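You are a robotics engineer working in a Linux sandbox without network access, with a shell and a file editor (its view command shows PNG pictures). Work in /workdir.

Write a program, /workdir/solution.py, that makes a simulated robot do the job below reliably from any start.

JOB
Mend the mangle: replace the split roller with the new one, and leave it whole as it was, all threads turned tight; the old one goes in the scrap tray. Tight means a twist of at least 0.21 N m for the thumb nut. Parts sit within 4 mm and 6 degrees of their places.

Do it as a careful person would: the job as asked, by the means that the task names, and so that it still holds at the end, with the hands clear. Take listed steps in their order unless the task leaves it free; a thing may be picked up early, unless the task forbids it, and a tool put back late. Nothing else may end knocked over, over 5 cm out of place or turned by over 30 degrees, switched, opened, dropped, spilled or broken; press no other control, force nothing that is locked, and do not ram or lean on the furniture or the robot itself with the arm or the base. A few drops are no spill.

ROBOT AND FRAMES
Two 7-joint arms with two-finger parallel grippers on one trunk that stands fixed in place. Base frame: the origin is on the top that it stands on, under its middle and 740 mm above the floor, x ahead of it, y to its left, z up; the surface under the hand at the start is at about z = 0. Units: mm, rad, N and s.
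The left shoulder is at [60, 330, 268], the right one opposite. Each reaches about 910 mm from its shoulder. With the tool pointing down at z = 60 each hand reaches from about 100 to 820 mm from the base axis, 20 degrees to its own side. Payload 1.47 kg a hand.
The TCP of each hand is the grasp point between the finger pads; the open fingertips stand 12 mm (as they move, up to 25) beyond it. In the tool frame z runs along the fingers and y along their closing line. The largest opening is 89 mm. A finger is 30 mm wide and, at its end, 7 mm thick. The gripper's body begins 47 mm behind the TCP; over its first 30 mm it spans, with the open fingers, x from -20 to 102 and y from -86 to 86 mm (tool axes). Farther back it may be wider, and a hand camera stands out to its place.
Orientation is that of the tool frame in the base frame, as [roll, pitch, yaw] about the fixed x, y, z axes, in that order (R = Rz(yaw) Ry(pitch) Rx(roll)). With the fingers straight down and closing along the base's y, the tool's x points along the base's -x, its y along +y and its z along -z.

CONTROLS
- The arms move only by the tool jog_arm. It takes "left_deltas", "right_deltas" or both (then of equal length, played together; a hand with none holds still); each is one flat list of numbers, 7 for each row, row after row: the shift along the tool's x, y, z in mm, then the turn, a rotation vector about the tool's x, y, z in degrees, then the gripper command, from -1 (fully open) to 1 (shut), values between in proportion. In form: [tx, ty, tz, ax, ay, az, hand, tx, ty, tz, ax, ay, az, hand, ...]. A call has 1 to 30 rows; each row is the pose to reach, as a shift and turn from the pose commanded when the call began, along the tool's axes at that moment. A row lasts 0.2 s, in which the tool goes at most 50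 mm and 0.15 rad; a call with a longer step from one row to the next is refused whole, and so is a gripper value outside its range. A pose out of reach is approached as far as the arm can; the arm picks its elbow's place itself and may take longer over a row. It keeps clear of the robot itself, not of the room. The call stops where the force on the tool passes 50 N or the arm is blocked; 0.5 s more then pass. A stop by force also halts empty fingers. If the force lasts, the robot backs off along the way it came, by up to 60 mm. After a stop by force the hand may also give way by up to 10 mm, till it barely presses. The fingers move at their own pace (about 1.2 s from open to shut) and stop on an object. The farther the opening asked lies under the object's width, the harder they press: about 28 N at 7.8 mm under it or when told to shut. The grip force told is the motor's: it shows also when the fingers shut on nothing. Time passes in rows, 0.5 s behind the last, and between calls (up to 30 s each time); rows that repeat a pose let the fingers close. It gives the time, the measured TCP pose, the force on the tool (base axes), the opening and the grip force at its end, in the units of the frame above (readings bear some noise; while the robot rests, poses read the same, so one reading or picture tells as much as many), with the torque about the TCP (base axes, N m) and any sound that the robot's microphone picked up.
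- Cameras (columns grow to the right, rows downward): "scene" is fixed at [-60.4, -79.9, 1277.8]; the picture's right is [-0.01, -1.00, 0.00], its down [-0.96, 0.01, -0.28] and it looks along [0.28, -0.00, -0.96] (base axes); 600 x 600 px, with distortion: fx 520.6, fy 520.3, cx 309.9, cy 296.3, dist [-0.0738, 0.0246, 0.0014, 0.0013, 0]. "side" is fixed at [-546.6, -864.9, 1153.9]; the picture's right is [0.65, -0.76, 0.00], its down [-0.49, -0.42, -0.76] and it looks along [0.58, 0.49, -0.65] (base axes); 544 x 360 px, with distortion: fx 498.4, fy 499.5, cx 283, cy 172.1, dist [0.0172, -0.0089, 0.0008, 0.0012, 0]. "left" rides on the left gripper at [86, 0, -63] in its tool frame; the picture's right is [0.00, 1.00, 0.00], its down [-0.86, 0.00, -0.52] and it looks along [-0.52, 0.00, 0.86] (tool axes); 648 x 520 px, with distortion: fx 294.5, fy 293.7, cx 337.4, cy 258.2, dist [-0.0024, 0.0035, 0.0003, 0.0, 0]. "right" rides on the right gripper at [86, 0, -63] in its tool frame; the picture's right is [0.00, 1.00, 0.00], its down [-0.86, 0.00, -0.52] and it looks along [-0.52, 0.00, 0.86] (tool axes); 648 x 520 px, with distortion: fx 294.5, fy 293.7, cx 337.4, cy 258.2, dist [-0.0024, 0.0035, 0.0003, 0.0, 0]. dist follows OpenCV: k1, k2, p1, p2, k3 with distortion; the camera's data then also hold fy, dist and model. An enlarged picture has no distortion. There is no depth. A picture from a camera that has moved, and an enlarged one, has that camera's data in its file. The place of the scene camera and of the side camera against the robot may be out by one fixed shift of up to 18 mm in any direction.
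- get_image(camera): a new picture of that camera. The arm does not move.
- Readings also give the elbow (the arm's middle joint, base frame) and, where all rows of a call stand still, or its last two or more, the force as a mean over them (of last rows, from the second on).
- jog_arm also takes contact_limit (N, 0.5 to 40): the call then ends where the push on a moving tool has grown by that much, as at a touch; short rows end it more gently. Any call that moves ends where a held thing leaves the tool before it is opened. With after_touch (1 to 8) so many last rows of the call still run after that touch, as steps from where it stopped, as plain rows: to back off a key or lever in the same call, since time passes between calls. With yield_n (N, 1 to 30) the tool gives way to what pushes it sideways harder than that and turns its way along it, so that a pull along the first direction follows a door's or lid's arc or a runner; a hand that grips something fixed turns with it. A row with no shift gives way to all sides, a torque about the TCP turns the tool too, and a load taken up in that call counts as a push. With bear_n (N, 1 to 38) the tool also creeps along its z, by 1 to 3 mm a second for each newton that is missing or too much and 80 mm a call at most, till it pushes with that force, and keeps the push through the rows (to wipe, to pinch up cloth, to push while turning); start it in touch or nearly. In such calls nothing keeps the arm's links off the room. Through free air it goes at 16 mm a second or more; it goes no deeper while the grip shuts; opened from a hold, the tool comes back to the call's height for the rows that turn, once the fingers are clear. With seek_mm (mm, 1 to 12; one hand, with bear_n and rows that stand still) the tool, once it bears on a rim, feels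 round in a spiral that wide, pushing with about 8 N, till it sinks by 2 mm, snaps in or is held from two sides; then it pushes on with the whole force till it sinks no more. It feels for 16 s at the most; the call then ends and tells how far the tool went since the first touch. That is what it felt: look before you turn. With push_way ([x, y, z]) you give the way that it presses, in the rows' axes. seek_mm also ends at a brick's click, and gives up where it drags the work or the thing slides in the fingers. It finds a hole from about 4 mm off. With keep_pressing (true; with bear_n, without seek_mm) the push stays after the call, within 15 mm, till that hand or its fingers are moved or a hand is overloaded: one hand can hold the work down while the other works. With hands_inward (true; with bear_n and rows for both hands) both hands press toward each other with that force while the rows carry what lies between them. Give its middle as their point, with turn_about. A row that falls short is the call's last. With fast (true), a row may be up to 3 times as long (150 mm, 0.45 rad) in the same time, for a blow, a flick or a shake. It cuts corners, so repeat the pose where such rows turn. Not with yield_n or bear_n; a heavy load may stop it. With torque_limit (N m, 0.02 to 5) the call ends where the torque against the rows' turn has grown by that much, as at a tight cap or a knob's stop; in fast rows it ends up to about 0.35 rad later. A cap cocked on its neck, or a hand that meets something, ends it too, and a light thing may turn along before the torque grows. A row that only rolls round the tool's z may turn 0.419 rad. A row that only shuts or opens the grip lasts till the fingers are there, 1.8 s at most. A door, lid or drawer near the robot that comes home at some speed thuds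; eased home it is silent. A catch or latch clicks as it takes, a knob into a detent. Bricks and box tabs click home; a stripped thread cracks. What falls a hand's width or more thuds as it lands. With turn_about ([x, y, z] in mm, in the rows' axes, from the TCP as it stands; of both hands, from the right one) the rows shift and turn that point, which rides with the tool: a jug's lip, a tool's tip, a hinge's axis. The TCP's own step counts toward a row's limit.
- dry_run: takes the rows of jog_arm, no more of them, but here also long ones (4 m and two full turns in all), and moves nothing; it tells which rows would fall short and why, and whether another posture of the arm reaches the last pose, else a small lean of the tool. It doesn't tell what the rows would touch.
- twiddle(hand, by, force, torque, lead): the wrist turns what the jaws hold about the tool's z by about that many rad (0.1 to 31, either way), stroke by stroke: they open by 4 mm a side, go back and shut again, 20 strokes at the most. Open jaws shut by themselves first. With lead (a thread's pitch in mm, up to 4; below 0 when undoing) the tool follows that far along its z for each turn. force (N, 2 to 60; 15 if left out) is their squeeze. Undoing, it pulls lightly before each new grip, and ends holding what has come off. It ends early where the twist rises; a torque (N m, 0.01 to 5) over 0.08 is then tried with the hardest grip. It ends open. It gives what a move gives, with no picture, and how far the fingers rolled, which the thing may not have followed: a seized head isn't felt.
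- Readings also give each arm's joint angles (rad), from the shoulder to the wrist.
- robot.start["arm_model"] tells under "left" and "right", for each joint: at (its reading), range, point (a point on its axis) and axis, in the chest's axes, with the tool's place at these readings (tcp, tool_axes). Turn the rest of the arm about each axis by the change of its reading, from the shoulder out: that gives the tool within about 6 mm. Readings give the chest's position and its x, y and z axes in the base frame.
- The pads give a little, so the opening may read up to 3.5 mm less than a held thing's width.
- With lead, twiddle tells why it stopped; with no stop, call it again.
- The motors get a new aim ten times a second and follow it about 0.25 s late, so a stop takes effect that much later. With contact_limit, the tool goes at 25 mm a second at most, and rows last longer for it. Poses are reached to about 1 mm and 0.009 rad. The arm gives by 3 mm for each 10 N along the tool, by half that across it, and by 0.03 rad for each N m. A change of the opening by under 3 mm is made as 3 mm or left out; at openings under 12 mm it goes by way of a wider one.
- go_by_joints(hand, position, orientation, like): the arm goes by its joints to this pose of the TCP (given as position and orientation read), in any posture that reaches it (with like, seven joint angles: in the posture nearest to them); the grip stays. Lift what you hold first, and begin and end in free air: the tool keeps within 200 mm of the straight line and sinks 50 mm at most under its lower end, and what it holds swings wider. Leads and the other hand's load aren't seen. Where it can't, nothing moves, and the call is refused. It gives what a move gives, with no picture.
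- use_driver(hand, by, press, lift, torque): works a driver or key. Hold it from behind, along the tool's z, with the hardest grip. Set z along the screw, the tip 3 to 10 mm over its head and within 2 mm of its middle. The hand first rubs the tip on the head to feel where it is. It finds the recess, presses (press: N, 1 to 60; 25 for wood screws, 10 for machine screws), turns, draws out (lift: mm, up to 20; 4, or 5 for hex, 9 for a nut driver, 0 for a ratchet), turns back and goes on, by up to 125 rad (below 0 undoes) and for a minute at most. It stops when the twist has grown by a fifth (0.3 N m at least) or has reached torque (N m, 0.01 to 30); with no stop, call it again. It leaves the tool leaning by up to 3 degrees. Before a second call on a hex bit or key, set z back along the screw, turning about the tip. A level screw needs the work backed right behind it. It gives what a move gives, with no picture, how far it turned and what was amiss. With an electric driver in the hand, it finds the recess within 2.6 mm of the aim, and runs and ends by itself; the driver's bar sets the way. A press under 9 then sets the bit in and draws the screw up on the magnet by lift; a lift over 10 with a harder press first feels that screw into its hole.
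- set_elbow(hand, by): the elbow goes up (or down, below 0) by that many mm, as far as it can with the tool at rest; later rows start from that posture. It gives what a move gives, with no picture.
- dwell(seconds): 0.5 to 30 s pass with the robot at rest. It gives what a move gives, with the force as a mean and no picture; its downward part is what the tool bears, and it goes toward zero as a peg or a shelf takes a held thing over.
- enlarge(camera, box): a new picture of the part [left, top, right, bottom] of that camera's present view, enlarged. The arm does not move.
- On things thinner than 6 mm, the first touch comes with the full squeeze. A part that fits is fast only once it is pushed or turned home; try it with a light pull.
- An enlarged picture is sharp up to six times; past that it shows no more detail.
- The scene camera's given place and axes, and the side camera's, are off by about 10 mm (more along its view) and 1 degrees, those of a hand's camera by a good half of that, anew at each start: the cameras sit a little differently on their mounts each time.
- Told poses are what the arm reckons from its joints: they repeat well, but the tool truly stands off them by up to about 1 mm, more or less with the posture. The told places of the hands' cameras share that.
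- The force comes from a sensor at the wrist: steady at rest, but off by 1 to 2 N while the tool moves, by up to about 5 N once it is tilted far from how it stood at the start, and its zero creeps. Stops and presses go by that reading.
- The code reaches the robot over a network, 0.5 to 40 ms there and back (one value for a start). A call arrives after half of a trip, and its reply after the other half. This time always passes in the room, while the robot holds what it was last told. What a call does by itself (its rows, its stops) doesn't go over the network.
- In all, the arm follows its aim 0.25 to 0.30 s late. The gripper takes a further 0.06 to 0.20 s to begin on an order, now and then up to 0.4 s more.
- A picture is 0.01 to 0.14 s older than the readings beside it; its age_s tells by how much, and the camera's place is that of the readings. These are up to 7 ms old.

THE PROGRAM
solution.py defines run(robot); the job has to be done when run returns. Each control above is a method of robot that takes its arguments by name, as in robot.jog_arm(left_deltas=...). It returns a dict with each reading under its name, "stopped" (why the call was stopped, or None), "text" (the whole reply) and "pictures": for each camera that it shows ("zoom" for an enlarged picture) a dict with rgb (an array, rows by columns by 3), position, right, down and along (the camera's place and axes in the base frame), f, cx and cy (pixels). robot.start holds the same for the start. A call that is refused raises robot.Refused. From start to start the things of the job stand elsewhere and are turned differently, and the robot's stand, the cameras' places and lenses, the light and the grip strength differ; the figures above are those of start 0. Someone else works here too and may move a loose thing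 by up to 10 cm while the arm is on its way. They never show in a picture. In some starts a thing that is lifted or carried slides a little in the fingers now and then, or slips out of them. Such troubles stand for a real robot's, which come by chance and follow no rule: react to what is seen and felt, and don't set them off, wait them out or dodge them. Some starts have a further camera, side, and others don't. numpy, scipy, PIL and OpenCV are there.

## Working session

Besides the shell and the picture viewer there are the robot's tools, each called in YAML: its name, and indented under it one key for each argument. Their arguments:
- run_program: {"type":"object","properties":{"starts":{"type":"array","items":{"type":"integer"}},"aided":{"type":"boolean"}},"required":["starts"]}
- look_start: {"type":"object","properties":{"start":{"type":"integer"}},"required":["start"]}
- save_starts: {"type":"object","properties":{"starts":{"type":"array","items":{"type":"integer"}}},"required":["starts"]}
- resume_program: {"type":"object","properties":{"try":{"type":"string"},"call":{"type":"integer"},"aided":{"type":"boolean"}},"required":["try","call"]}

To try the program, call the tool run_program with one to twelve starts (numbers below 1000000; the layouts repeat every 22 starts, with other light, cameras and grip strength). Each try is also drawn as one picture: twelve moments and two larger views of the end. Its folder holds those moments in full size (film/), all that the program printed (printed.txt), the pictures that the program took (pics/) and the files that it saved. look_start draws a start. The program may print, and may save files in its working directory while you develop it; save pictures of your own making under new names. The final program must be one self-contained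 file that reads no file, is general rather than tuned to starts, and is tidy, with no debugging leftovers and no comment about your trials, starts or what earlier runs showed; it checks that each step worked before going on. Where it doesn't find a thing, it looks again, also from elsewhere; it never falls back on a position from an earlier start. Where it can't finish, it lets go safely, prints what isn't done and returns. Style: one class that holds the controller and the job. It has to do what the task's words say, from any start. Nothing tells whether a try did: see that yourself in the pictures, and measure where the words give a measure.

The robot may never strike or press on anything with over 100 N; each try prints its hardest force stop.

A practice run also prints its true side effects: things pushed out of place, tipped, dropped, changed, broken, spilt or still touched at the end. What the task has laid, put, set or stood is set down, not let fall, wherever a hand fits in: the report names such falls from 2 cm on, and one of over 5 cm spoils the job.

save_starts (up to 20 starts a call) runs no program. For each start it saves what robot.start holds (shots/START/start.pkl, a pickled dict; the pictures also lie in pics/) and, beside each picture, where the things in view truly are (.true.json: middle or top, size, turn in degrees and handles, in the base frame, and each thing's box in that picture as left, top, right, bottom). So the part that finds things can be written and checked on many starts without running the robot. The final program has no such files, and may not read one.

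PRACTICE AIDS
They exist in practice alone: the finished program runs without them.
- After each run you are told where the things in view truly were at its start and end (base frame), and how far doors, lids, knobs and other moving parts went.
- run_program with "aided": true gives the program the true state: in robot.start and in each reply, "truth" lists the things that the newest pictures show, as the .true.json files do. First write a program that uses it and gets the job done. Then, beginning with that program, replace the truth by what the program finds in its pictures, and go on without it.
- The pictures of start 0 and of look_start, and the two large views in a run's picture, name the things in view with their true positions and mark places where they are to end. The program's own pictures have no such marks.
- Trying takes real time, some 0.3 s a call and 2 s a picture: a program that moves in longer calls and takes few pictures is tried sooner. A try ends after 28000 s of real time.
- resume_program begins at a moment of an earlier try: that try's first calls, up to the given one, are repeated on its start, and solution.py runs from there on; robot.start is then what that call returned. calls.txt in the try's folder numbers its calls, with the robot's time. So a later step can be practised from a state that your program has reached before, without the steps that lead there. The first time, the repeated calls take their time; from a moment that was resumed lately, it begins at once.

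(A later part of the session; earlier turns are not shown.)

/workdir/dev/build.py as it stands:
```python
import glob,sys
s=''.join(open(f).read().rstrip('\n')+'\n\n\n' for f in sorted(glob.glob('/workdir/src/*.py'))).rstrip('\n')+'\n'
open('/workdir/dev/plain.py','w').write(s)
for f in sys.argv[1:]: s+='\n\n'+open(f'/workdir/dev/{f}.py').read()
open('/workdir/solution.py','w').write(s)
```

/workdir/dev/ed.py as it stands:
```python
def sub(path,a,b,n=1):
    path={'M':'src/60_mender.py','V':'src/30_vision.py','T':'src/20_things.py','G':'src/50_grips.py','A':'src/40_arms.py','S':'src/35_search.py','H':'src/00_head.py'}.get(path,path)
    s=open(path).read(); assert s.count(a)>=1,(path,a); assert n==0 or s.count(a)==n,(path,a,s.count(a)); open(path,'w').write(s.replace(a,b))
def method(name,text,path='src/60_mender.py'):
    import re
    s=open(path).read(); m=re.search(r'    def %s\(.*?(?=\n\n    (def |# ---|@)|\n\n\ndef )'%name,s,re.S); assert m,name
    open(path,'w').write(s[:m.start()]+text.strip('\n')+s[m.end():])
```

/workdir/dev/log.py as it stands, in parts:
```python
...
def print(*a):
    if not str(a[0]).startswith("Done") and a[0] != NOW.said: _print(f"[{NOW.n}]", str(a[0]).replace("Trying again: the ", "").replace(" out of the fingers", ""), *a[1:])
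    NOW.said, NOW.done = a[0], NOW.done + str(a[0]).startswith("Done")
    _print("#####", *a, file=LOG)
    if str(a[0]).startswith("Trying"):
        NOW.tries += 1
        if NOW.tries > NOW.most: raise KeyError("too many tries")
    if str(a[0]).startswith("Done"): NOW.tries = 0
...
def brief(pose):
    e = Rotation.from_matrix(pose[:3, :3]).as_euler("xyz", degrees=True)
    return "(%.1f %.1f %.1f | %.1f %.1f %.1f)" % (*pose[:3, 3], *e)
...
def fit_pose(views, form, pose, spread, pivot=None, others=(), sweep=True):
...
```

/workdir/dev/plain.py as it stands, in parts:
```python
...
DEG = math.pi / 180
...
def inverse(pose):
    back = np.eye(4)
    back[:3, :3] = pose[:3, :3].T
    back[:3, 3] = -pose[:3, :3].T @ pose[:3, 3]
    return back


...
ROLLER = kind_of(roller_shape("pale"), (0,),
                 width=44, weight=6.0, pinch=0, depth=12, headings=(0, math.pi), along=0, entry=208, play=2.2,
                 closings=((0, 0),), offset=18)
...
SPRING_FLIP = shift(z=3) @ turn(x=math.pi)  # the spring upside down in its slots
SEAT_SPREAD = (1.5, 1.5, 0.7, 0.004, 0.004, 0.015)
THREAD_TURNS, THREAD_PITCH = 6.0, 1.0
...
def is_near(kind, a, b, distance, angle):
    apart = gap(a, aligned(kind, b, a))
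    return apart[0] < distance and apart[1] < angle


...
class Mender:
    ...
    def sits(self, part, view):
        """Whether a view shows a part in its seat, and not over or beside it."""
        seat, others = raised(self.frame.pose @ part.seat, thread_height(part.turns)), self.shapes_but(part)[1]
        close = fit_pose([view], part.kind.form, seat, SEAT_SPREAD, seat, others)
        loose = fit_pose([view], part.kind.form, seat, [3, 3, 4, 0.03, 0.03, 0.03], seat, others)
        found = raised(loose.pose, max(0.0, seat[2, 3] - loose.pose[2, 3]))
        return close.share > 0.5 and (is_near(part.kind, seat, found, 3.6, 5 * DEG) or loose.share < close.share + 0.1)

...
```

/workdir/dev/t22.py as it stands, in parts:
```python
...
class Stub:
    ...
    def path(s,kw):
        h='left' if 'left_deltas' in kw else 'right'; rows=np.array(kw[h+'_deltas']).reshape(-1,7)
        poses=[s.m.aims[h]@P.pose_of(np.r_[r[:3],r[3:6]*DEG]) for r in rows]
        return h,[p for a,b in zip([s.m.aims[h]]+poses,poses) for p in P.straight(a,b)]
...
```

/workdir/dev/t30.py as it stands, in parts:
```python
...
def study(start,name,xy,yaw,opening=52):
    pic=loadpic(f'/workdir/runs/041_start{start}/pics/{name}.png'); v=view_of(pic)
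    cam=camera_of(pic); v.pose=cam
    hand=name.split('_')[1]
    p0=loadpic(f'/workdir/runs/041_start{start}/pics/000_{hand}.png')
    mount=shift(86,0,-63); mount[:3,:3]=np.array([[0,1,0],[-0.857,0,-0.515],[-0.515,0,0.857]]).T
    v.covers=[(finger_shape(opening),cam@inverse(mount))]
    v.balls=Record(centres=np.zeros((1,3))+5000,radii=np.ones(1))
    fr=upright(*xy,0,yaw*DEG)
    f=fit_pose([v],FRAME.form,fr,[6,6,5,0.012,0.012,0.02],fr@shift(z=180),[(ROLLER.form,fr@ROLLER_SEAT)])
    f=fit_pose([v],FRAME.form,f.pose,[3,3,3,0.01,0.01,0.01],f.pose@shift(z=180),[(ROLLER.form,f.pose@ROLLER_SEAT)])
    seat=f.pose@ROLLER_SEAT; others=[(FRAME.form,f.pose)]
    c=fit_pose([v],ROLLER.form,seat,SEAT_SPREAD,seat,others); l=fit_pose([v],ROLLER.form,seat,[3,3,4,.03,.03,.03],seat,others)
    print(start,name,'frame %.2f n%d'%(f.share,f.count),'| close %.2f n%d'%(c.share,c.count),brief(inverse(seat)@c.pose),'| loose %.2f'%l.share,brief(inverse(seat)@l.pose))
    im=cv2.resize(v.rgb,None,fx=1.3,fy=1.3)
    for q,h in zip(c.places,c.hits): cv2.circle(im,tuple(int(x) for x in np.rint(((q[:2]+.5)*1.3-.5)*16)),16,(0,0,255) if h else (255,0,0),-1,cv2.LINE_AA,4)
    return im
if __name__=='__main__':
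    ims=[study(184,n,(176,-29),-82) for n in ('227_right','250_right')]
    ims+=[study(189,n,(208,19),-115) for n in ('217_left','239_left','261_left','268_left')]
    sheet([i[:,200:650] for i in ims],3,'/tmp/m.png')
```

View /tmp/m.png

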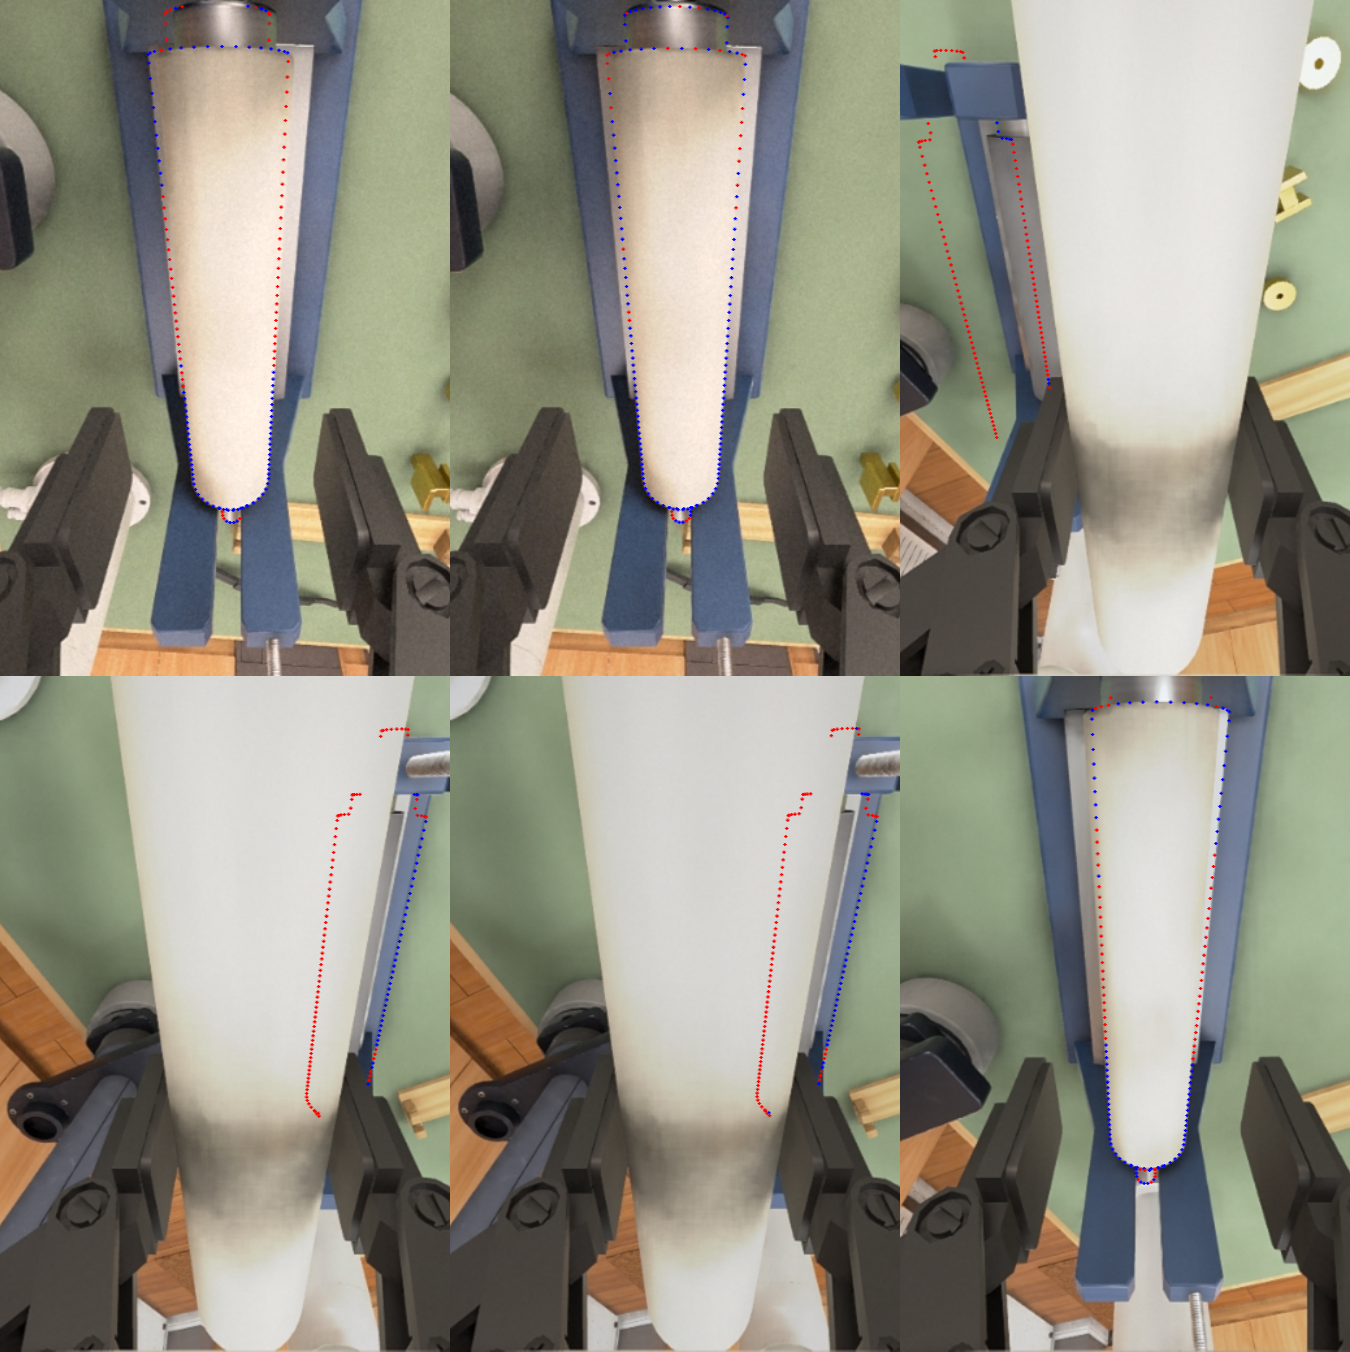

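```bash
cd /workdir && python3 - <<'E'
import re
s=open('dev/t30.py').read()
s=s.replace("    print(start,name,","    for k in (1,0.3,0.15):\n        t=fit_pose([v],ROLLER.form,seat,k*np.array(SEAT_SPREAD),seat,others,sweep=False); print('     tight',k,'%.2f'%t.share,brief(inverse(seat)@t.pose))\n    print(start,name,")
s=s.replace("('217_left','239_left','261_left','268_left')","('223_left','230_left','246_left','268_left')").replace("('227_right','250_right')","('227_right','233_right','250_right')")
open('dev/t30.py','w').write(s)
E
python3 dev/t30.py; cat dev/log.py | head -80
```

```text
     tight 1 0.57 (0.6 -0.7 0.6 | -0.0 0.2 0.9)
     tight 0.3 0.81 (0.6 0.1 0.0 | -0.0 -0.0 0.2)
     tight 0.15 0.79 (0.5 0.1 0.0 | -0.0 -0.0 0.1)
184 227_right frame 0.96 n432 | close 0.58 n162 (0.6 -0.7 0.6 | -0.0 0.2 0.9) | loose 0.73 (0.6 -0.3 3.7 | -0.2 2.1 0.5)
     tight 1 0.53 (0.6 -0.9 0.3 | -0.0 0.1 1.0)
     tight 0.3 0.83 (0.7 0.2 0.0 | -0.0 -0.0 0.1)
     tight 0.15 0.80 (0.6 0.2 0.0 | -0.0 -0.0 0.1)
184 233_right frame 0.96 n430 | close 0.53 n167 (0.6 -0.9 0.3 | -0.0 0.1 1.0) | loose 0.67 (0.8 -0.3 4.1 | -0.2 2.4 0.5)
     tight 1 0.49 (0.3 -0.7 0.3 | -0.0 0.1 1.1)
     tight 0.3 0.81 (0.4 0.7 0.0 | -0.0 -0.0 0.0)
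     tight 0.15 0.80 (0.3 0.6 0.0 | -0.0 -0.0 0.0)
184 250_right frame 0.96 n434 | close 0.83 n171 (0.4 0.7 -0.0 | -0.0 -0.1 0.0) | loose 0.67 (0.4 0.1 4.8 | -0.2 2.8 0.5)
     tight 1 0.60 (1.0 1.8 0.2 | 0.0 0.0 -0.9)
     tight 0.3 0.84 (1.0 0.7 -0.0 | -0.0 -0.0 0.1)
     tight 0.15 0.78 (0.1 0.6 0.0 | -0.0 -0.0 0.0)
189 223_left frame 0.97 n414 | close 0.61 n156 (1.0 1.8 0.2 | 0.0 0.0 -0.9) | loose 0.74 (1.2 1.2 4.0 | 0.2 2.5 -0.4)
     tight 1 0.85 (1.2 0.7 -0.2 | 0.0 -0.1 0.0)
     tight 0.3 0.82 (1.1 0.7 -0.0 | -0.0 -0.0 0.0)
     tight 0.15 0.77 (0.2 0.6 0.0 | -0.0 -0.0 0.0)
189 230_left frame 0.98 n414 | close 0.59 n155 (1.1 1.9 0.2 | 0.0 0.1 -0.9) | loose 0.71 (1.3 1.3 4.4 | 0.2 2.6 -0.4)
     tight 1 0.57 (0.8 1.5 0.4 | 0.0 0.0 -1.0)
     tight 0.3 0.80 (0.7 0.3 0.0 | -0.0 -0.0 -0.1)
     tight 0.15 0.75 (0.2 0.3 0.0 | -0.0 -0.0 -0.1)
189 246_left frame 0.98 n414 | close 0.58 n154 (0.8 1.5 0.4 | 0.0 0.0 -1.0) | loose 0.72 (1.0 0.9 4.1 | 0.2 2.5 -0.6)
     tight 1 0.83 (0.5 0.6 -0.1 | -0.0 -0.1 -0.0)
     tight 0.3 0.82 (0.5 0.6 0.0 | -0.0 -0.0 -0.0)
     tight 0.15 0.81 (0.3 0.5 0.0 | -0.0 -0.0 -0.0)
189 268_left frame 0.98 n415 | close 0.60 n154 (0.5 1.8 0.2 | 0.0 0.0 -1.0) | loose 0.71 (0.8 1.2 4.1 | 0.2 2.5 -0.5)
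import pickle, sys, time, traceback, warnings
warnings.simplefilter("ignore")
np.set_printoptions(precision=2, suppress=True, linewidth=250)
LOG = open("log.txt", "w", buffering=1)
FITS, REPLIES, STATES, NOW = [], [], {}, Record(n=0, pic=0, cpu=time.process_time(), total=0.0, mender=None, tries=0, said="", done=0, most=5, longest=1400)
KINDS = dict(FRAME=FRAME, NUT=NUT, BAR=BAR, SPRING=SPRING, BLOCK=BLOCK, ROLLER=ROLLER, TRAY=TRAY, REST=REST, LEAFLET=LEAFLET)
CAM = shift(86.25, 0, -63.2) @ turn(z=math.pi / 2) @ turn(x=-31.12 * DEG)
_print = print
def print(*a):
    if not str(a[0]).startswith("Done") and a[0] != NOW.said: _print(f"[{NOW.n}]", str(a[0]).replace("Trying again: the ", "").replace(" out of the fingers", ""), *a[1:])
    NOW.said, NOW.done = a[0], NOW.done + str(a[0]).startswith("Done")
    _print("#####", *a, file=LOG)
    if str(a[0]).startswith("Trying"):
        NOW.tries += 1
        if NOW.tries > NOW.most: raise KeyError("too many tries")
    if str(a[0]).startswith("Done"): NOW.tries = 0
def note(*a): _print("     ", *a, file=LOG)
def callers(n=3):
    return ">".join([f.name for f in traceback.extract_stack()[:-2] if f.name not in ("jog", "drive", "<module>", "run", "mend", "call", "<genexpr>", "wrapped_", "found_")][-n:])
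def brief(pose):
    e = Rotation.from_matrix(pose[:3, :3]).as_euler("xyz", degrees=True)
    return "(%.1f %.1f %.1f | %.1f %.1f %.1f)" % (*pose[:3, 3], *e)
def state_of(m):
    d = {k: v for k, v in m.__dict__.items() if k in ("openings", "mounts", "doubt", "shunned", "waiting", "arms", "aims")}
    d["bare"] = np.packbits(m.bare)
    d["things"] = [{k: v for k, v in t.__dict__.items() if k not in ("kind", "form")} for t in m.things]
    return pickle.dumps(d)
class Logged:
    def __init__(self, robot):
        self.r, self.start, self.Refused = robot, robot.start, robot.Refused
        REPLIES.append({k: v for k, v in robot.start.items() if k != "pictures"})
        for p in robot.start.get("pictures", {}).values(): p["call"] = NOW.n
    def __getattr__(self, name):
        def call(**kw):
            cpu = time.process_time() - NOW.cpu; NOW.total += cpu
            hand = kw.get("hand") or kw.get("camera") or ("left" if "left_deltas" in kw else "right")
            if NOW.mender is not None and (name == "get_image" or "contact_limit" in kw or True): STATES[NOW.n] = state_of(NOW.mender)
            NOW.n += 1
            if NOW.mender is not None and NOW.mender.reply.get("t", 0) - self.start.get("t", 0) > NOW.longest: raise KeyError("too long")
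            try: r = getattr(self.r, name)(**kw)
            except self.Refused as e:
                note("REFUSED", name, e); raise
            REPLIES.append({**{k: v for k, v in r.items() if k not in ("pictures",)}, "name": name, "kw": kw})
            for p in r.get("pictures", {}).values(): p["call"] = NOW.n
            rows = np.array(kw.get(hand + "_deltas", [])).reshape(-1, 7)
            extra = {k: v for k, v in kw.items() if "limit" in k or k in ("bear_n", "seek_mm", "yield_n")}
            if name == "dry_run": s = f"{len(rows)} rows " + ("SHORT " + r["text"][:300].replace("\n", "|") if "fall short" in r["text"] else "ok")
            elif name == "get_image":
                s = ""
            else:
                o = np.degrees(r[hand + "_orientation"])
                s = (f"{len(rows)}r {rows[-1, :6].round(1).tolist()} " if len(rows) else "") + f"{extra or ''} -> {r[hand + '_position']} ({o[0] % 360 - 180:.1f} {o[1]:.1f} {o[2]:.1f}) F{r.get(hand + '_mean force', r[hand + '_force'])} T{r[hand + '_ft_torque']} w{r[hand + '_width']} {str(r['stopped'] or '').replace('stopped in row ', 'STOP ')[:(7 if 'as much as was asked' in str(r['stopped']) else 400)]}"
                odd = [l for l in r.get("text", "").split("\n") if ("out of reach" in l or not l.startswith(("t:", "left", "right", "chest", "stops so", "head pan"))) and l.strip() and not r["stopped"] and name != "get_image"]
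                if odd: s += " TEXT " + "|".join(odd)[:400]
            _print(f"{NOW.n} t{r.get('t', 0):.0f}" + (f" cpu{cpu:.1f}" if cpu > 0.5 else ""), hand[0].upper(), name[:4], callers(2), s, file=LOG)
            if name == "get_image" and "truth" in r: note("truth", [(t["name"][-6:], t.get("centre", t.get("top")), t.get("yaw")) for t in r["truth"] if t["name"][-5:] not in ("scrap",) and "crank" not in t["name"]])
            NOW.cpu = time.process_time()
            return r
        return call
_view_of, _fit_pose = view_of, fit_pose
def view_of(picture):
    view = _view_of(picture); view.call = picture.get("call"); view.picture = {k: v for k, v in picture.items() if k != "rgb"}
    return view
def fit_pose(views, form, pose, spread, pivot=None, others=(), sweep=True):
    fit = _fit_pose(views, form, pose, spread, pivot, others, sweep)
    name = next((k for k, kind in KINDS.items() if kind.form.solids[0].radius == form.solids[0].radius), "?")
    six = six_of(inverse(pose) @ fit.pose)
    if callers(1) != "fitted": note("fit", callers(1), name, [v.call for v in views], brief(fit.pose), "moved", six[:3], six[3:] / DEG, "share %.2f n %d" % (fit.share, fit.count))
    edges = [visible_edges(v, form, fit.pose, others) for v in views]
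    FITS.append(dict(n=NOW.n, name=name, who=callers(1), guess=pose, pose=fit.pose, share=fit.share, count=fit.count, spread=spread, pivot=pivot,
                     views=[(v.call, v.hand, v.pose, e.pixels.astype(np.float32), e.outline) for v, e in zip(views, edges)]))
    return fit
_mm = Mender.measure_mangle
def wrapped_(self, view):
    seen = _mm(self, view)
    six = six_of(inverse(CAM) @ self.mounts[view.hand])
    note("mangle", brief(self.frame.pose), "seen", seen, "mount", six[:3], six[3:] / DEG)
    return seen
Mender.measure_mangle = wrapped_
_find = Mender.find
```

```bash
cd /workdir && python3 - <<'E'
import sys; sys.path.insert(0,'dev')
from ed import sub
sub('T',"SEAT_SPREAD = (1.5, 1.5, 0.7, 0.004, 0.004, 0.015)","SEAT_SPREAD = np.array((1.5, 1.5, 0.7, 0.004, 0.004, 0.015))")
sub('M',"""        close = fit_pose([view], part.kind.form, seat, SEAT_SPREAD, seat, others)
""","""        close = max(fit_pose([view], part.kind.form, seat, scale * SEAT_SPREAD, seat, others).share for scale in (0.3, 1))
""")
sub('M',"return close.share > 0.5 and (is_near(part.kind, seat, found, 3.6, 5 * DEG) or loose.share < close.share + 0.1)","return close > 0.5 and (is_near(part.kind, seat, found, 3.6, 5 * DEG) or loose.share < close + 0.1)")
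E
grep -n "SEAT_SPREAD" src/*.py; python3 dev/build.py; sed -i 's/seat,others,sweep=False); print/seat,others); print/; s/for k in (1,0.3,0.15)/for k in (0.3,)/' dev/t30.py; python3 dev/t30.py
for s in 184 190; do echo $s; awk '$1>=163 && $1<=225 {printf "%s:%s:%s ", $1,$2,substr($4,1,3)}' runs/041_start$s/calls.txt; echo; done; grep -n -B12 -A3 "even ground" runs/025_start135/log.txt | cut -c1-230
```

```text
src/20_things.py:115:SEAT_SPREAD = np.array((1.5, 1.5, 0.7, 0.004, 0.004, 0.015))
src/60_mender.py:899:        close = max(fit_pose([view], part.kind.form, seat, scale * SEAT_SPREAD, seat, others).share for scale in (0.3, 1))
src/60_mender.py:1009:            flipped = fit_pose([view], part.form, self.frame.pose @ part.seat @ SPRING_FLIP, SEAT_SPREAD, others=others)
     tight 0.3 0.80 (0.6 0.1 0.1 | -0.0 -0.0 0.2)
184 227_right frame 0.96 n432 | close 0.58 n162 (0.6 -0.7 0.6 | -0.0 0.2 0.9) | loose 0.73 (0.6 -0.3 3.7 | -0.2 2.1 0.5)
     tight 0.3 0.83 (0.7 0.2 0.0 | -0.0 -0.0 0.1)
184 233_right frame 0.96 n430 | close 0.53 n167 (0.6 -0.9 0.3 | -0.0 0.1 1.0) | loose 0.67 (0.8 -0.3 4.1 | -0.2 2.4 0.5)
     tight 0.3 0.82 (0.4 0.7 0.0 | -0.0 -0.0 0.0)
184 250_right frame 0.96 n434 | close 0.83 n171 (0.4 0.7 -0.0 | -0.0 -0.1 0.0) | loose 0.67 (0.4 0.1 4.8 | -0.2 2.8 0.5)
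     tight 0.3 0.84 (1.0 0.7 -0.0 | -0.0 -0.0 0.0)
189 223_left frame 0.97 n414 | close 0.61 n156 (1.0 1.8 0.2 | 0.0 0.0 -0.9) | loose 0.74 (1.2 1.2 4.0 | 0.2 2.5 -0.4)
     tight 0.3 0.82 (1.1 0.7 -0.0 | -0.0 -0.0 0.0)
189 230_left frame 0.98 n414 | close 0.59 n155 (1.1 1.9 0.2 | 0.0 0.1 -0.9) | loose 0.71 (1.3 1.3 4.4 | 0.2 2.6 -0.4)
     tight 0.3 0.80 (0.7 0.3 0.0 | -0.0 -0.0 -0.1)
189 246_left frame 0.98 n414 | close 0.58 n154 (0.8 1.5 0.4 | 0.0 0.0 -1.0) | loose 0.72 (1.0 0.9 4.1 | 0.2 2.5 -0.6)
     tight 0.3 0.82 (0.5 0.6 0.0 | -0.0 -0.0 -0.0)
189 268_left frame 0.98 n415 | close 0.60 n154 (0.5 1.8 0.2 | 0.0 0.0 -1.0) | loose 0.71 (0.8 1.2 4.1 | 0.2 2.5 -0.5)
184
163:329.9:jog 164:329.9:dry 165:331.1:jog 166:331.5:dry 167:333.4:jog 168:333.5:get 169:336.7:jog 170:340.4:jog 171:341.6:jog 172:343.0:jog 173:343.0:get 174:343.3:dry 175:346.9:jog 176:346.9:dry 177:350.3:jog 178:350.4:get 179:350.6:dry 180:351.7:jog 181:354.3:jog 182:354.3:get 183:356.3:jog 184:357.6:jog 185:358.1:dry 186:361.8:jog 187:361.9:get 188:363.2:jog 189:364.8:jog 190:371.3:jog 191:372.5:jog 192:373.8:jog 193:373.9:get 194:374.8:jog 195:374.9:dry 196:376.0:jog 197:376.3:dry 198:377.7:jog 199:377.7:get 200:377.9:dry 201:379.0:jog 202:381.6:jog 203:383.5:jog 204:387.5:jog 205:388.6:jog 206:389.3:dry 207:390.7:jog 208:390.7:get 209:392.0:jog 210:393.6:jog 211:400.0:jog 212:401.2:jog 213:402.5:jog 214:402.6:get 215:403.1:dry 216:405.7:jog 217:405.7:get 218:407.6:dry 219:408.6:jog 220:411.2:jog 221:411.2:get 222:412.7:jog 223:413.9:jog 224:414.5:dry 225:417.7:jog 
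190
163:328.7:jog 164:328.7:get 165:328.8:dry 166:329.8:jog 167:332.4:jog 168:333.8:jog 169:337.7:jog 170:338.9:jog 171:339.6:dry 172:346.5:jog 173:348.8:jog 174:348.8:get 175:352.2:jog 176:354.1:jog 177:355.6:jog 178:355.6:dry 179:356.8:jog 180:357.7:dry 181:359.5:jog 182:359.5:get 183:362.9:jog 184:365.9:jog 185:367.5:jog 186:367.5:dry 187:368.7:jog 188:369.1:dry 189:375.6:jog 190:377.6:jog 191:377.6:get 192:378.9:jog 193:381.6:jog 194:382.8:jog 195:384.1:jog 196:384.5:dry 197:385.7:jog 198:385.7:get 199:385.9:dry 200:387.0:jog 201:389.6:jog 202:389.6:get 203:391.6:jog 204:392.8:jog 205:393.3:dry 206:400.0:jog 207:402.0:jog 208:402.0:get 209:405.3:jog 210:409.3:jog 211:410.4:jog 212:411.8:jog 213:411.8:get 214:412.1:dry 215:418.6:jog 216:420.6:jog 217:420.7:dry 218:424.2:jog 219:424.2:get 220:424.3:dry 221:425.5:jog 222:428.1:jog 223:428.1:get 224:430.1:jog 225:431.4:jog 
84-      fit measure_load ROLLER [215] (256.1 537.8 88.0 | 0.1 13.7 21.6) moved [-0.57  0.15  6.21] [-0.06 14.1  -0.13] share 0.75 n 85
85-      fit measure_load ROLLER [215] (260.4 539.5 86.9 | 0.1 13.7 21.6) moved [4.04 0.13 5.04] [-0.06 14.06 -0.13] share 0.77 n 84
86-216 t0 cpu0.6 L dry_ way_to>in_reach 5 rows ok
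87-217 t405 L jog_ carry>go 4r [-0.8, -1.9, 6.2, 0.0, 13.7, -0.1]  -> [255.6, 539.8, 87.8] (0.2 -13.9 21.9) F[0.0, 0.4, -8.9] T[0.14, 0.22, -0.01] w46.7 
88-218 t0 L get_ carry>look 
89-      truth [(' frame', [190.0, 4.0, 117.0], -98.0), ('roller', [300.0, -300.0, 34.0], 0.0), (' block', [366.0, 183.0, 21.0], -89.0), (' block', [353.0, -133.0, 26.0], -98.0), ('spring', [569.0, 445.0, 11.0], -98.0), ('op bar',
90-      fit measure_load ROLLER [218] (255.1 540.1 80.5 | 0.1 0.4 21.8) moved [-1.21  0.29 -1.51] [-0.02  0.18  0.03] share 0.65 n 89
91-      fit measure_load ROLLER [218] (255.8 540.3 80.9 | 0.2 1.8 22.0) moved [-0.49  0.2  -1.1 ] [0.04 1.6  0.24] share 0.91 n 87
92-      fit measure_load ROLLER [218] (255.8 540.3 80.9 | 0.2 1.8 22.0) moved [-0.49  0.2  -1.11] [0.04 1.59 0.24] share 0.91 n 87
93-219 t406 L jog_ set_down>move 3r [-11.2, 0.3, 45.6, -0.1, 1.6, 0.2]  -> [256.4, 539.7, 41.3] (0.1 -15.7 21.9) F[0.5, -0.2, -9.2] T[0.21, 0.28, 0.02] w46.7 
94-220 t408 L jog_ set_down>lower 11r [-5.2, -0.0, 17.4, -0.0, 0.0, 0.1] {'contact_limit': 3} -> [256.4, 539.2, 35.5] (0.3 -15.5 21.8) F[-2.5, -2.5, -0.3] T[0.15, 0.13, -0.08] w46.7 STOP 6 
95-221 t409 L jog_ set_down>move 3r [13.7, -0.8, -51.6, -0.4, 0.2, 0.2]  -> [254.9, 539.3, 85.8] (0.1 -15.7 21.4) F[0.1, 0.3, -8.9] T[0.16, 0.23, -0.01] w46.7 
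96:##### Trying again: the split roller found no even ground.
97-222 t0 L dry_ back_off>in_reach 3 rows ok
98-223 t410 L jog_ bring>back_off 3r [20.3, -0.0, -72.2, 0.0, 0.0, 0.0]  -> [253.9, 540.0, 161.2] (-0.1 -15.8 21.5) F[0.2, 0.3, -8.8] T[0.14, 0.24, 0.0] w46.7 
99-224 t0 L dry_ way_to>in_reach 8 rows ok
100-225 t413 L jog_ carry>go 7r [148.1, 17.3, 117.8, -8.1, -0.0, 28.8]  -> [424.2, 587.5, 88.5] (0.0 -16.0 -8.6) F[0.0, 0.0, -8.9] T[0.27, 0.11, 0.0] w46.7 
101-226 t0 L get_ carry>look 
102-      truth [(' frame', [190.0, 4.0, 117.0], -98.0), ('roller', [300.0, -300.0, 34.0], 0.0), (' block', [366.0, 183.0, 21.0], -89.0), (' block', [353.0, -133.0, 26.0], -98.0), ('spring', [569.0, 445.0, 11.0], -98.0), ('op bar'
103-      fit measure_load ROLLER [226] (424.9 587.8 81.6 | 0.0 -0.3 -8.5) moved [ 0.07  0.03 -0.07] [-0.    0.03 -0.04] share 0.87 n 87
104-      fit measure_load ROLLER [226] (424.5 587.8 81.9 | -0.0 -0.9 -8.7) moved [-0.33 -0.02  0.22] [-0.03 -0.61 -0.17] share 0.86 n 86
105-      fit measure_load ROLLER [226] (424.4 587.8 81.9 | -0.0 -0.9 -8.7) moved [-0.4  -0.02  0.22] [-0.03 -0.62 -0.17] share 0.86 n 87
106-227 t414 L jog_ set_down>move 3r [-13.5, -0.0, 45.8, 0.0, -0.0, -0.1]  -> [424.8, 587.9, 44.7] (-0.9 -17.4 -8.3) F[0.4, 0.3, -4.1] T[-0.36, -0.5, 0.05] w46.7 
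107-228 t416 L jog_ set_down>lower 12r [-7.9, 0.1, 20.4, 0.9, -1.7, -0.0] {'contact_limit': 3} -> [422.7, 587.2, 41.3] (-0.3 -15.1 -8.0) F[-0.1, 0.2, 0.3] T[-0.27, -0.04, -0.09] w46.7 STOP 5 
108-229 t416 L jog_ set_down>move 2r [12.9, -0.3, -45.8, 0.3, 0.6, 0.3]  -> [421.9, 586.2, 84.9] (1.3 -14.7 -8.7) F[0.2, 0.2, -9.0] T[0.24, 0.14, -0.01] w46.7 
109:##### Trying again: the split roller found no even ground.
110-230 t0 L dry_ back_off>in_reach 3 rows ok
111-231 t418 L jog_ bring>back_off 3r [19.0, -1.6, -72.5, 0.0, 0.0, 0.0]  -> [421.6, 587.2, 160.1] (1.3 -14.7 -8.6) F[0.3, 0.1, -9.0] T[0.28, 0.15, -0.01] w46.7 
112-232 t0 L dry_ way_to>in_reach 14 rows ok
```

```bash
cd /workdir && python3 dev/build.py log
```

```text
(no output)
```

run_program:
  starts: [184,190,189]

```text
start 184: the program ran to its end; ended at 714 s after 384 calls; force stops 0; side effects: none; picture: runs/042_start184/film.png
truly, at the start (base frame, mm): mangle frame middle [176.0, -29.0, 117.0], turned -82.0 degrees; crank roller middle [180.0, -60.0, 64.0], turned -82.0 degrees; new roller middle [350.0, -350.0, 34.0], turned 0.0 degrees; bearing block middle [160.0, 90.0, 160.0], turned 98.0 degrees; bearing block middle [192.0, -148.0, 160.0], turned -82.0 degrees; leaf spring middle [176.0, -29.0, 190.0], turned -82.0 degrees; top bar middle [176.0, -29.0, 210.0], turned -82.0 degrees; thumb nut middle [139.0, 87.0, 227.0], turned -82.0 degrees; thumb nut middle [212.0, -145.0, 227.0], turned -82.0 degrees; split roller middle [176.0, -29.0, 129.0], turned -82.0 degrees; scrap top [367.0, 339.0, 4.0], turned -95.0 degrees
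truly, at the end (base frame, mm): mangle frame middle [175.0, -29.0, 117.0], turned -82.0 degrees; crank roller middle [180.0, -60.0, 64.0], turned -82.0 degrees; new roller middle [175.0, -30.0, 129.0], turned 98.0 degrees; bearing block middle [159.0, 90.0, 160.0], turned 98.0 degrees; bearing block middle [191.0, -149.0, 160.0], turned -82.0 degrees; leaf spring middle [176.0, -29.0, 190.0], turned -82.0 degrees; top bar middle [175.0, -28.0, 210.0], turned -82.0 degrees; thumb nut middle [139.0, 87.0, 227.0], turned -57.0 degrees; thumb nut middle [212.0, -145.0, 227.0], turned 106.0 degrees; split roller middle [367.0, 339.0, 26.0], turned -5.0 degrees; scrap top [367.0, 339.0, 4.0], turned -95.0 degrees
[132] first bearing block has slipped.
[384] steps 14/14 cpu 21

start 190: the program ran to its end; ended at 704 s after 380 calls; force stops 0; side effects: none; picture: runs/042_start190/film.png
truly, at the start (base frame, mm): mangle frame middle [184.0, -27.0, 117.0], turned -80.0 degrees; crank roller middle [189.0, -57.0, 64.0], turned -80.0 degrees; new roller middle [300.0, -400.0, 34.0], turned 0.0 degrees; bearing block middle [162.0, 92.0, 160.0], turned 100.0 degrees; bearing block middle [205.0, -145.0, 160.0], turned -80.0 degrees; leaf spring middle [184.0, -27.0, 190.0], turned -80.0 degrees; top bar middle [184.0, -27.0, 210.0], turned -80.0 degrees; thumb nut middle [142.0, 88.0, 227.0], turned -80.0 degrees; thumb nut middle [225.0, -141.0, 227.0], turned -80.0 degrees; split roller middle [184.0, -27.0, 129.0], turned -80.0 degrees; scrap top [300.0, 367.0, 4.0], turned -96.0 degrees; mangle leaflet middle [565.0, -450.0, 133.0], turned -90.0 degrees
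truly, at the end (base frame, mm): mangle frame middle [183.0, -26.0, 117.0], turned -80.0 degrees; crank roller middle [189.0, -57.0, 64.0], turned -80.0 degrees; new roller middle [184.0, -27.0, 129.0], turned 100.0 degrees; bearing block middle [163.0, 91.0, 160.0], turned 100.0 degrees; bearing block middle [205.0, -145.0, 160.0], turned -80.0 degrees; leaf spring middle [184.0, -26.0, 190.0], turned -80.0 degrees; top bar middle [184.0, -26.0, 210.0], turned -80.0 degrees; thumb nut middle [141.0, 88.0, 227.0], turned 29.0 degrees; thumb nut middle [225.0, -141.0, 227.0], turned -59.0 degrees; split roller middle [301.0, 367.0, 26.0], turned -6.0 degrees; scrap top [300.0, 367.0, 4.0], turned -96.0 degrees
[380] steps 14/14 cpu 23

start 189: the program ran to its end; ended at 654 s after 352 calls; force stops 0; side effects: none; picture: runs/042_start189/film.png
truly, at the start (base frame, mm): mangle frame middle [208.0, 19.0, 117.0], turned -115.0 degrees; crank roller middle [195.0, -9.0, 64.0], turned -115.0 degrees; new roller middle [350.0, -250.0, 34.0], turned 0.0 degrees; bearing block middle [260.0, 127.0, 160.0], turned 65.0 degrees; bearing block middle [157.0, -90.0, 160.0], turned -115.0 degrees; leaf spring middle [208.0, 19.0, 190.0], turned -115.0 degrees; top bar middle [208.0, 19.0, 210.0], turned -115.0 degrees; thumb nut middle [241.0, 136.0, 227.0], turned -115.0 degrees; thumb nut middle [176.0, -99.0, 227.0], turned -115.0 degrees; split roller middle [208.0, 19.0, 129.0], turned -115.0 degrees; scrap top [338.0, 480.0, 4.0], turned -87.0 degrees; roller rest middle [350.0, -250.0, 19.0], turned -90.0 degrees
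truly, at the end (base frame, mm): mangle frame middle [208.0, 19.0, 117.0], turned -115.0 degrees; crank roller middle [195.0, -9.0, 64.0], turned -115.0 degrees; new roller middle [209.0, 18.0, 129.0], turned 64.0 degrees; bearing block middle [260.0, 128.0, 160.0], turned 65.0 degrees; bearing block middle [157.0, -90.0, 160.0], turned -115.0 degrees; leaf spring middle [208.0, 18.0, 190.0], turned -115.0 degrees; top bar middle [208.0, 18.0, 210.0], turned -116.0 degrees; thumb nut middle [241.0, 136.0, 227.0], turned -128.0 degrees; thumb nut middle [176.0, -99.0, 227.0], turned 163.0 degrees; split roller middle [338.0, 479.0, 26.0], turned 4.0 degrees; scrap top [338.0, 480.0, 4.0], turned -87.0 degrees
[352] steps 14/14 cpu 22
```

```bash
cd /workdir && for s in 184 190 189; do echo == $s; awk '/Done: take off the second bearing/{f=1} f{print} /Done: scrap/{exit}' runs/042_start$s/log.txt | grep -v "dry_\|  truth" | cut -c1-215 | tail -19; grep "fit .* ROLLER" runs/042_start$s/log.txt | grep "sits\|genexpr" | cut -c1-170; done
```

```text
== 184
      mangle (175.9 -28.5 0.0 | -0.0 -0.0 97.8) seen True mount [1.2  6.8  2.59] [ 0.12 -0.3  -0.03]
177 t341 L jog_ take>move 2r [1.0, -0.9, 31.3, -0.0, -0.0, -0.1]  -> [176.2, -28.5, 188.4] (0.0 0.0 -82.4) F[-0.6, -0.3, 0.6] T[0.02, -0.09, 0.0] w56.0 
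178 t343 L jog_ take>move 10r [0.0, 0.1, 47.9, -0.0, -0.0, -0.0] {'contact_limit': 5} -> [176.0, -28.5, 140.5] (0.0 0.0 -82.4) F[-0.6, -0.3, 0.6] T[0.03, -0.1, 0.01] w56.0 
179 t345 L jog_ take>grip 1r [0.0, 0.0, 0.0, 0.0, 0.0, 0.0]  -> [175.9, -28.5, 140.7] (-0.1 0.0 -82.4) F[-1.03, -0.91, 0.69] T[0.07, -0.05, 0.03] w43.6 
180 t349 L jog_ rise>move 17r [-0.0, -0.0, -84.3, 0.0, 0.0, 0.0] {'contact_limit': 14.0} -> [176.4, -28.2, 225.2] (0.0 -0.1 -82.4) F[-0.2, -0.2, -5.2] T[0.01, -0.05, 0.0] w43.6 
181 t350 L jog_ rise>move 3r [0.0, -0.0, -62.8, 0.0, 0.0, 0.0]  -> [176.3, -28.4, 288.1] (0.0 0.0 -82.4) F[-0.3, -0.2, -5.1] T[0.02, -0.06, 0.01] w43.6 
183 t354 L jog_ carry>go 11r [-164.8, -234.3, 60.0, -0.0, -0.0, -77.7]  -> [385.5, 167.2, 228.5] (0.0 0.0 -4.6) F[-0.6, -0.1, -5.0] T[0.0, -0.11, 0.01] w43.6 
184 t0 L get_ carry>look 
      fit measure_load ROLLER [184] (385.4 166.0 216.0 | -0.0 -0.0 175.5) moved [-0.01  1.2  -0.45] [-0.01 -0.01  0.05] share 0.41 n 95
      fit measure_load ROLLER [184] (385.7 167.6 210.6 | -0.0 -0.0 175.5) moved [-0.21 -0.38 -5.86] [-0.01 -0.05  0.08] share 0.92 n 103
      fit measure_load ROLLER [184] (385.7 167.6 210.6 | -0.0 -0.0 175.5) moved [-0.14 -0.38 -5.87] [-0.   -0.04  0.08] share 0.92 n 103
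      find scrap tray True 150 [184] (366.7 339.7 0.0 | 0.0 0.0 175.3) was (365.3 338.5 0.0 | 0.0 0.0 175.3) shares [0.81, 0.8, 0.77]
185 t357 L jog_ set_down>move 11r [-33.2, -170.3, 148.5, -0.0, 0.0, 0.1]  -> [366.9, 339.4, 80.2] (0.0 0.0 -4.7) F[-0.4, -0.3, -5.0] T[0.03, -0.08, 0.0] w43.6 
186 t361 L jog_ set_down>lower 19r [-0.3, 0.1, 42.2, -0.0, 0.0, 0.0] {'contact_limit': 3} -> [365.9, 339.0, 44.3] (0.0 0.0 -4.7) F[-0.6, 0.0, -4.7] T[-0.02, -0.09, 0.01] w43.6 STOP 17
187 t362 L jog_ withdraw>grip 1r [0.0, 0.0, 0.0, 0.0, 0.0, 0.0]  -> [367.1, 339.4, 44.4] (0.0 -0.2 -4.7) F[-0.43, -0.12, -0.6] T[0.02, -0.05, 0.0] w56.4 
188 t363 L jog_ let_go>withdraw 4r [0.1, 0.0, -80.0, 0.0, 0.0, 0.0]  -> [365.6, 339.3, 124.6] (0.0 -0.3 -4.7) F[-0.3, -0.2, 0.2] T[0.01, -0.06, 0.0] w56.4 
189 t0 L get_ set_down>look 
      find split roller True 150 [189] (366.9 339.5 26.0 | 0.0 0.0 175.4) was (366.7 339.7 26.0 | 0.0 0.0 175.3) shares [0.88, 0.76]
##### Done: scrap the split roller.
      fit sits ROLLER [209] (175.6 -29.4 128.7 | -0.0 -0.0 97.8) moved [-0.89  0.42  0.03] [0.   0.01 0.06] share 0.83 n 171
      fit sits ROLLER [209] (174.5 -29.5 129.1 | -0.0 -0.1 98.7) moved [-0.83  1.44  0.43] [ 0.01 -0.12  0.89] share 0.54 n 171
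      fit sits ROLLER [209] (175.1 -29.4 132.8 | 0.2 -2.4 98.2) moved [-0.83  0.9   4.16] [ 0.2  -2.38  0.4 ] share 0.70 n 167
== 190
163 t325 L jog_ take>move 2r [-0.8, 0.1, 30.4, 0.0, -0.1, 0.1]  -> [183.6, -25.9, 188.2] (-0.1 -0.3 100.4) F[-0.3, -0.1, 0.7] T[0.0, -0.04, 0.01] w56.2 
164 t328 L jog_ take>move 10r [-0.1, -0.0, 47.9, 0.0, -0.1, 0.0] {'contact_limit': 5} -> [183.6, -26.0, 140.2] (-0.2 -0.3 100.5) F[-0.4, 0.0, 0.3] T[-0.02, -0.04, 0.01] w56.2 
165 t330 L jog_ take>grip 1r [0.0, 0.0, 0.0, 0.0, 0.0, 0.0]  -> [183.1, -26.0, 140.3] (-0.1 -0.3 100.2) F[-0.97, -0.1, 0.43] T[-0.02, -0.05, 0.06] w43.7 
166 t334 L jog_ rise>move 17r [0.2, 0.1, -84.7, 0.0, 0.0, 0.0] {'contact_limit': 14.0} -> [183.2, -26.2, 225.0] (-0.1 -0.3 100.2) F[-0.4, -0.1, -5.4] T[0.01, -0.04, 0.01] w43.7 
167 t335 L jog_ rise>move 3r [0.2, 0.1, -63.0, 0.0, 0.0, 0.0]  -> [183.3, -25.3, 288.1] (-0.1 -0.3 100.2) F[-0.5, -0.1, -5.6] T[0.01, -0.06, 0.0] w43.7 
169 t342 L jog_ carry>go 30r [178.0, 103.7, 0.7, -0.5, -0.1, 238.3]  -> [254.0, 167.9, 287.8] (0.0 -0.2 -138.0) F[-0.4, -0.1, -5.2] T[0.0, -0.05, 0.0] w43.7 
170 t344 L jog_ carry>go 9r [-20.4, 29.4, 59.9, -0.0, -0.1, 47.7]  -> [249.4, 203.8, 227.7] (0.1 0.0 174.3) F[-0.5, 0.1, -5.2] T[-0.01, -0.06, 0.01] w43.7 
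171 t0 L get_ carry>look 
      fit measure_load ROLLER [171] (249.8 203.8 216.4 | 0.1 0.1 174.5) moved [-0.39 -0.08  0.71] [-0.    0.11  0.16] share 0.93 n 122
      fit measure_load ROLLER [171] (249.8 203.8 216.5 | 0.1 0.2 174.4) moved [-0.4  -0.06  0.8 ] [0.   0.18 0.15] share 0.93 n 122
      fit measure_load ROLLER [171] (249.8 203.8 216.5 | 0.1 0.2 174.4) moved [-0.4  -0.06  0.8 ] [0.   0.18 0.15] share 0.93 n 122
      find scrap tray True 150 [171] (300.0 367.8 0.0 | 0.0 0.0 -5.3) was (301.1 369.1 0.0 | 0.0 0.0 -5.7) shares [0.89, 0.88, 0.79]
172 t348 L jog_ set_down>move 11r [-33.6, 168.4, 154.5, -0.0, 0.1, -0.2]  -> [300.0, 367.5, 73.3] (0.2 0.0 174.3) F[-0.5, 0.1, -5.1] T[-0.02, -0.04, 0.01] w43.7 
173 t351 L jog_ set_down>lower 19r [0.2, 0.2, 42.0, -0.0, 0.0, -0.0] {'contact_limit': 3} -> [299.9, 367.5, 38.1] (0.1 0.0 174.3) F[-0.4, -0.3, -4.8] T[0.03, -0.04, 0.01] w43.7 STOP 17
174 t353 L jog_ withdraw>grip 1r [0.0, 0.0, 0.0, 0.0, 0.0, 0.0]  -> [299.9, 367.5, 38.1] (0.1 0.0 174.3) F[-0.51, -0.29, -0.94] T[0.03, -0.07, 0.01] w56.2 
175 t354 L jog_ let_go>withdraw 4r [0.0, -0.0, -80.0, 0.0, 0.0, 0.0]  -> [299.9, 367.4, 117.8] (0.1 0.1 174.3) F[-0.4, -0.1, 0.1] T[0.02, -0.06, 0.0] w56.2 
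176 t0 L get_ set_down>look 
      find split roller True 150 [176] (300.4 367.5 25.9 | 0.0 -0.3 174.4) was (300.0 367.8 26.0 | 0.0 0.0 174.7) shares [0.92]
##### Done: scrap the split roller.
      fit sits ROLLER [217] (184.3 -26.8 128.4 | -0.1 -0.0 100.2) moved [-0.69 -0.4  -0.15] [ 0.    0.02 -0.07] share 0.85 n 172
      fit sits ROLLER [217] (184.3 -26.9 128.0 | -0.1 0.1 100.2) moved [-0.77 -0.42 -0.56] [ 0.    0.12 -0.09] share 0.88 n 172
      fit sits ROLLER [217] (184.3 -26.9 128.1 | 0.0 0.2 100.2) moved [-0.78 -0.42 -0.52] [ 0.11  0.23 -0.1 ] share 0.88 n 172
== 189
      mangle (208.3 18.8 -0.0 | 0.0 0.0 64.6) seen True mount [-3.28  5.24  1.74] [-0.01 -0.23  0.2 ]
153 t303 L jog_ take>move 2r [-0.3, 0.9, 31.3, 0.0, 0.0, 0.0]  -> [209.4, 18.7, 188.0] (-0.3 0.1 -115.4) F[0.4, 0.2, 0.7] T[-0.04, 0.03, -0.01] w55.8 
154 t306 L jog_ take>move 10r [0.1, 0.3, 47.8, 0.1, 0.0, -0.0] {'contact_limit': 5} -> [208.8, 18.5, 140.0] (-0.2 0.1 -115.4) F[-0.1, 0.3, 0.5] T[-0.04, -0.01, -0.01] w55.8 
155 t307 L jog_ take>grip 1r [0.0, 0.0, 0.0, 0.0, 0.0, 0.0]  -> [208.3, 18.6, 140.2] (-0.4 0.1 -115.3) F[-0.45, 0.26, 0.8] T[-0.05, 0.04, -0.01] w43.5 
156 t311 L jog_ rise>move 17r [-0.1, 0.2, -84.8, 0.0, 0.0, 0.0] {'contact_limit': 14.0} -> [208.6, 18.7, 225.0] (-0.3 0.1 -115.2) F[-0.1, 0.1, -5.0] T[-0.02, -0.03, -0.02] w43.5 
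157 t312 L jog_ rise>move 3r [-0.1, 0.2, -63.0, 0.0, 0.0, 0.0]  -> [208.5, 19.2, 287.8] (-0.2 0.1 -115.2) F[0.0, 0.2, -5.2] T[-0.05, -0.01, -0.02] w43.5 
159 t316 L jog_ carry>go 16r [-341.6, -32.6, 60.3, 0.0, 0.2, -119.0]  -> [383.0, 315.0, 228.2] (0.2 -0.1 3.8) F[0.0, -0.2, -5.0] T[0.01, 0.01, -0.02] w43.5 
160 t0 L get_ carry>look 
      fit measure_load ROLLER [160] (382.4 315.1 216.5 | -0.2 0.2 -176.4) moved [ 0.61 -0.14  0.28] [-0.    0.11 -0.17] share 0.96 n 97
      fit measure_load ROLLER [160] (380.7 315.0 216.4 | -0.2 0.4 -176.4) moved [ 2.34 -0.15  0.18] [-0.    0.25 -0.17] share 0.96 n 97
      fit measure_load ROLLER [160] (380.3 315.0 216.3 | -0.2 0.4 -176.4) moved [ 2.69 -0.15  0.14] [-0.    0.26 -0.16] share 0.97 n 98
      find scrap tray True 150 [160] (337.7 480.2 0.0 | 0.0 0.0 3.5) was (338.0 481.2 0.0 | 0.0 0.0 3.7) shares [0.86, 0.84, 0.83]
161 t320 L jog_ set_down>move 11r [-34.1, -167.9, 154.5, -0.0, -0.1, 0.1]  -> [337.6, 480.1, 73.8] (-0.2 -0.1 4.0) F[0.3, 0.0, -5.1] T[-0.01, 0.03, 0.0] w43.5 
162 t324 L jog_ set_down>lower 19r [0.6, 0.0, 42.1, 0.0, -0.0, 0.1] {'contact_limit': 3} -> [337.6, 479.1, 37.7] (-0.2 -0.1 4.0) F[-0.1, -0.2, -5.3] T[0.03, -0.04, -0.01] w43.5 STOP 18
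163 t325 L jog_ withdraw>grip 1r [0.0, 0.0, 0.0, 0.0, 0.0, 0.0]  -> [338.8, 479.6, 37.6] (-0.2 -0.1 4.0) F[-0.02, 0.0, -0.87] T[-0.04, -0.01, -0.01] w56.1 
164 t326 L jog_ let_go>withdraw 4r [0.2, 0.0, -80.0, 0.0, 0.0, 0.0]  -> [338.6, 479.5, 117.5] (-0.2 -0.2 4.0) F[0.2, 0.3, 0.3] T[-0.04, 0.02, -0.01] w56.1 
165 t0 L get_ set_down>look 
      find split roller True 150 [165] (337.8 479.4 25.4 | 0.0 -0.1 -176.2) was (337.7 480.2 26.0 | 0.0 0.0 -176.5) shares [0.91, 0.82]
##### Done: scrap the split roller.
      fit sits ROLLER [187] (208.5 17.9 128.5 | 0.0 -0.0 64.5) moved [-0.76 -0.59 -0.03] [ 0.    0.   -0.16] share 0.84 n 155
      fit sits ROLLER [187] (209.5 17.4 128.8 | -0.0 -0.1 63.6) moved [-0.76 -1.66  0.2 ] [-0.01 -0.1  -1.03] share 0.59 n 155
      fit sits ROLLER [187] (208.7 17.1 132.1 | -0.3 -2.4 64.1) moved [-1.44 -1.08  3.5 ] [-0.34 -2.37 -0.57] share 0.71 n 150
```

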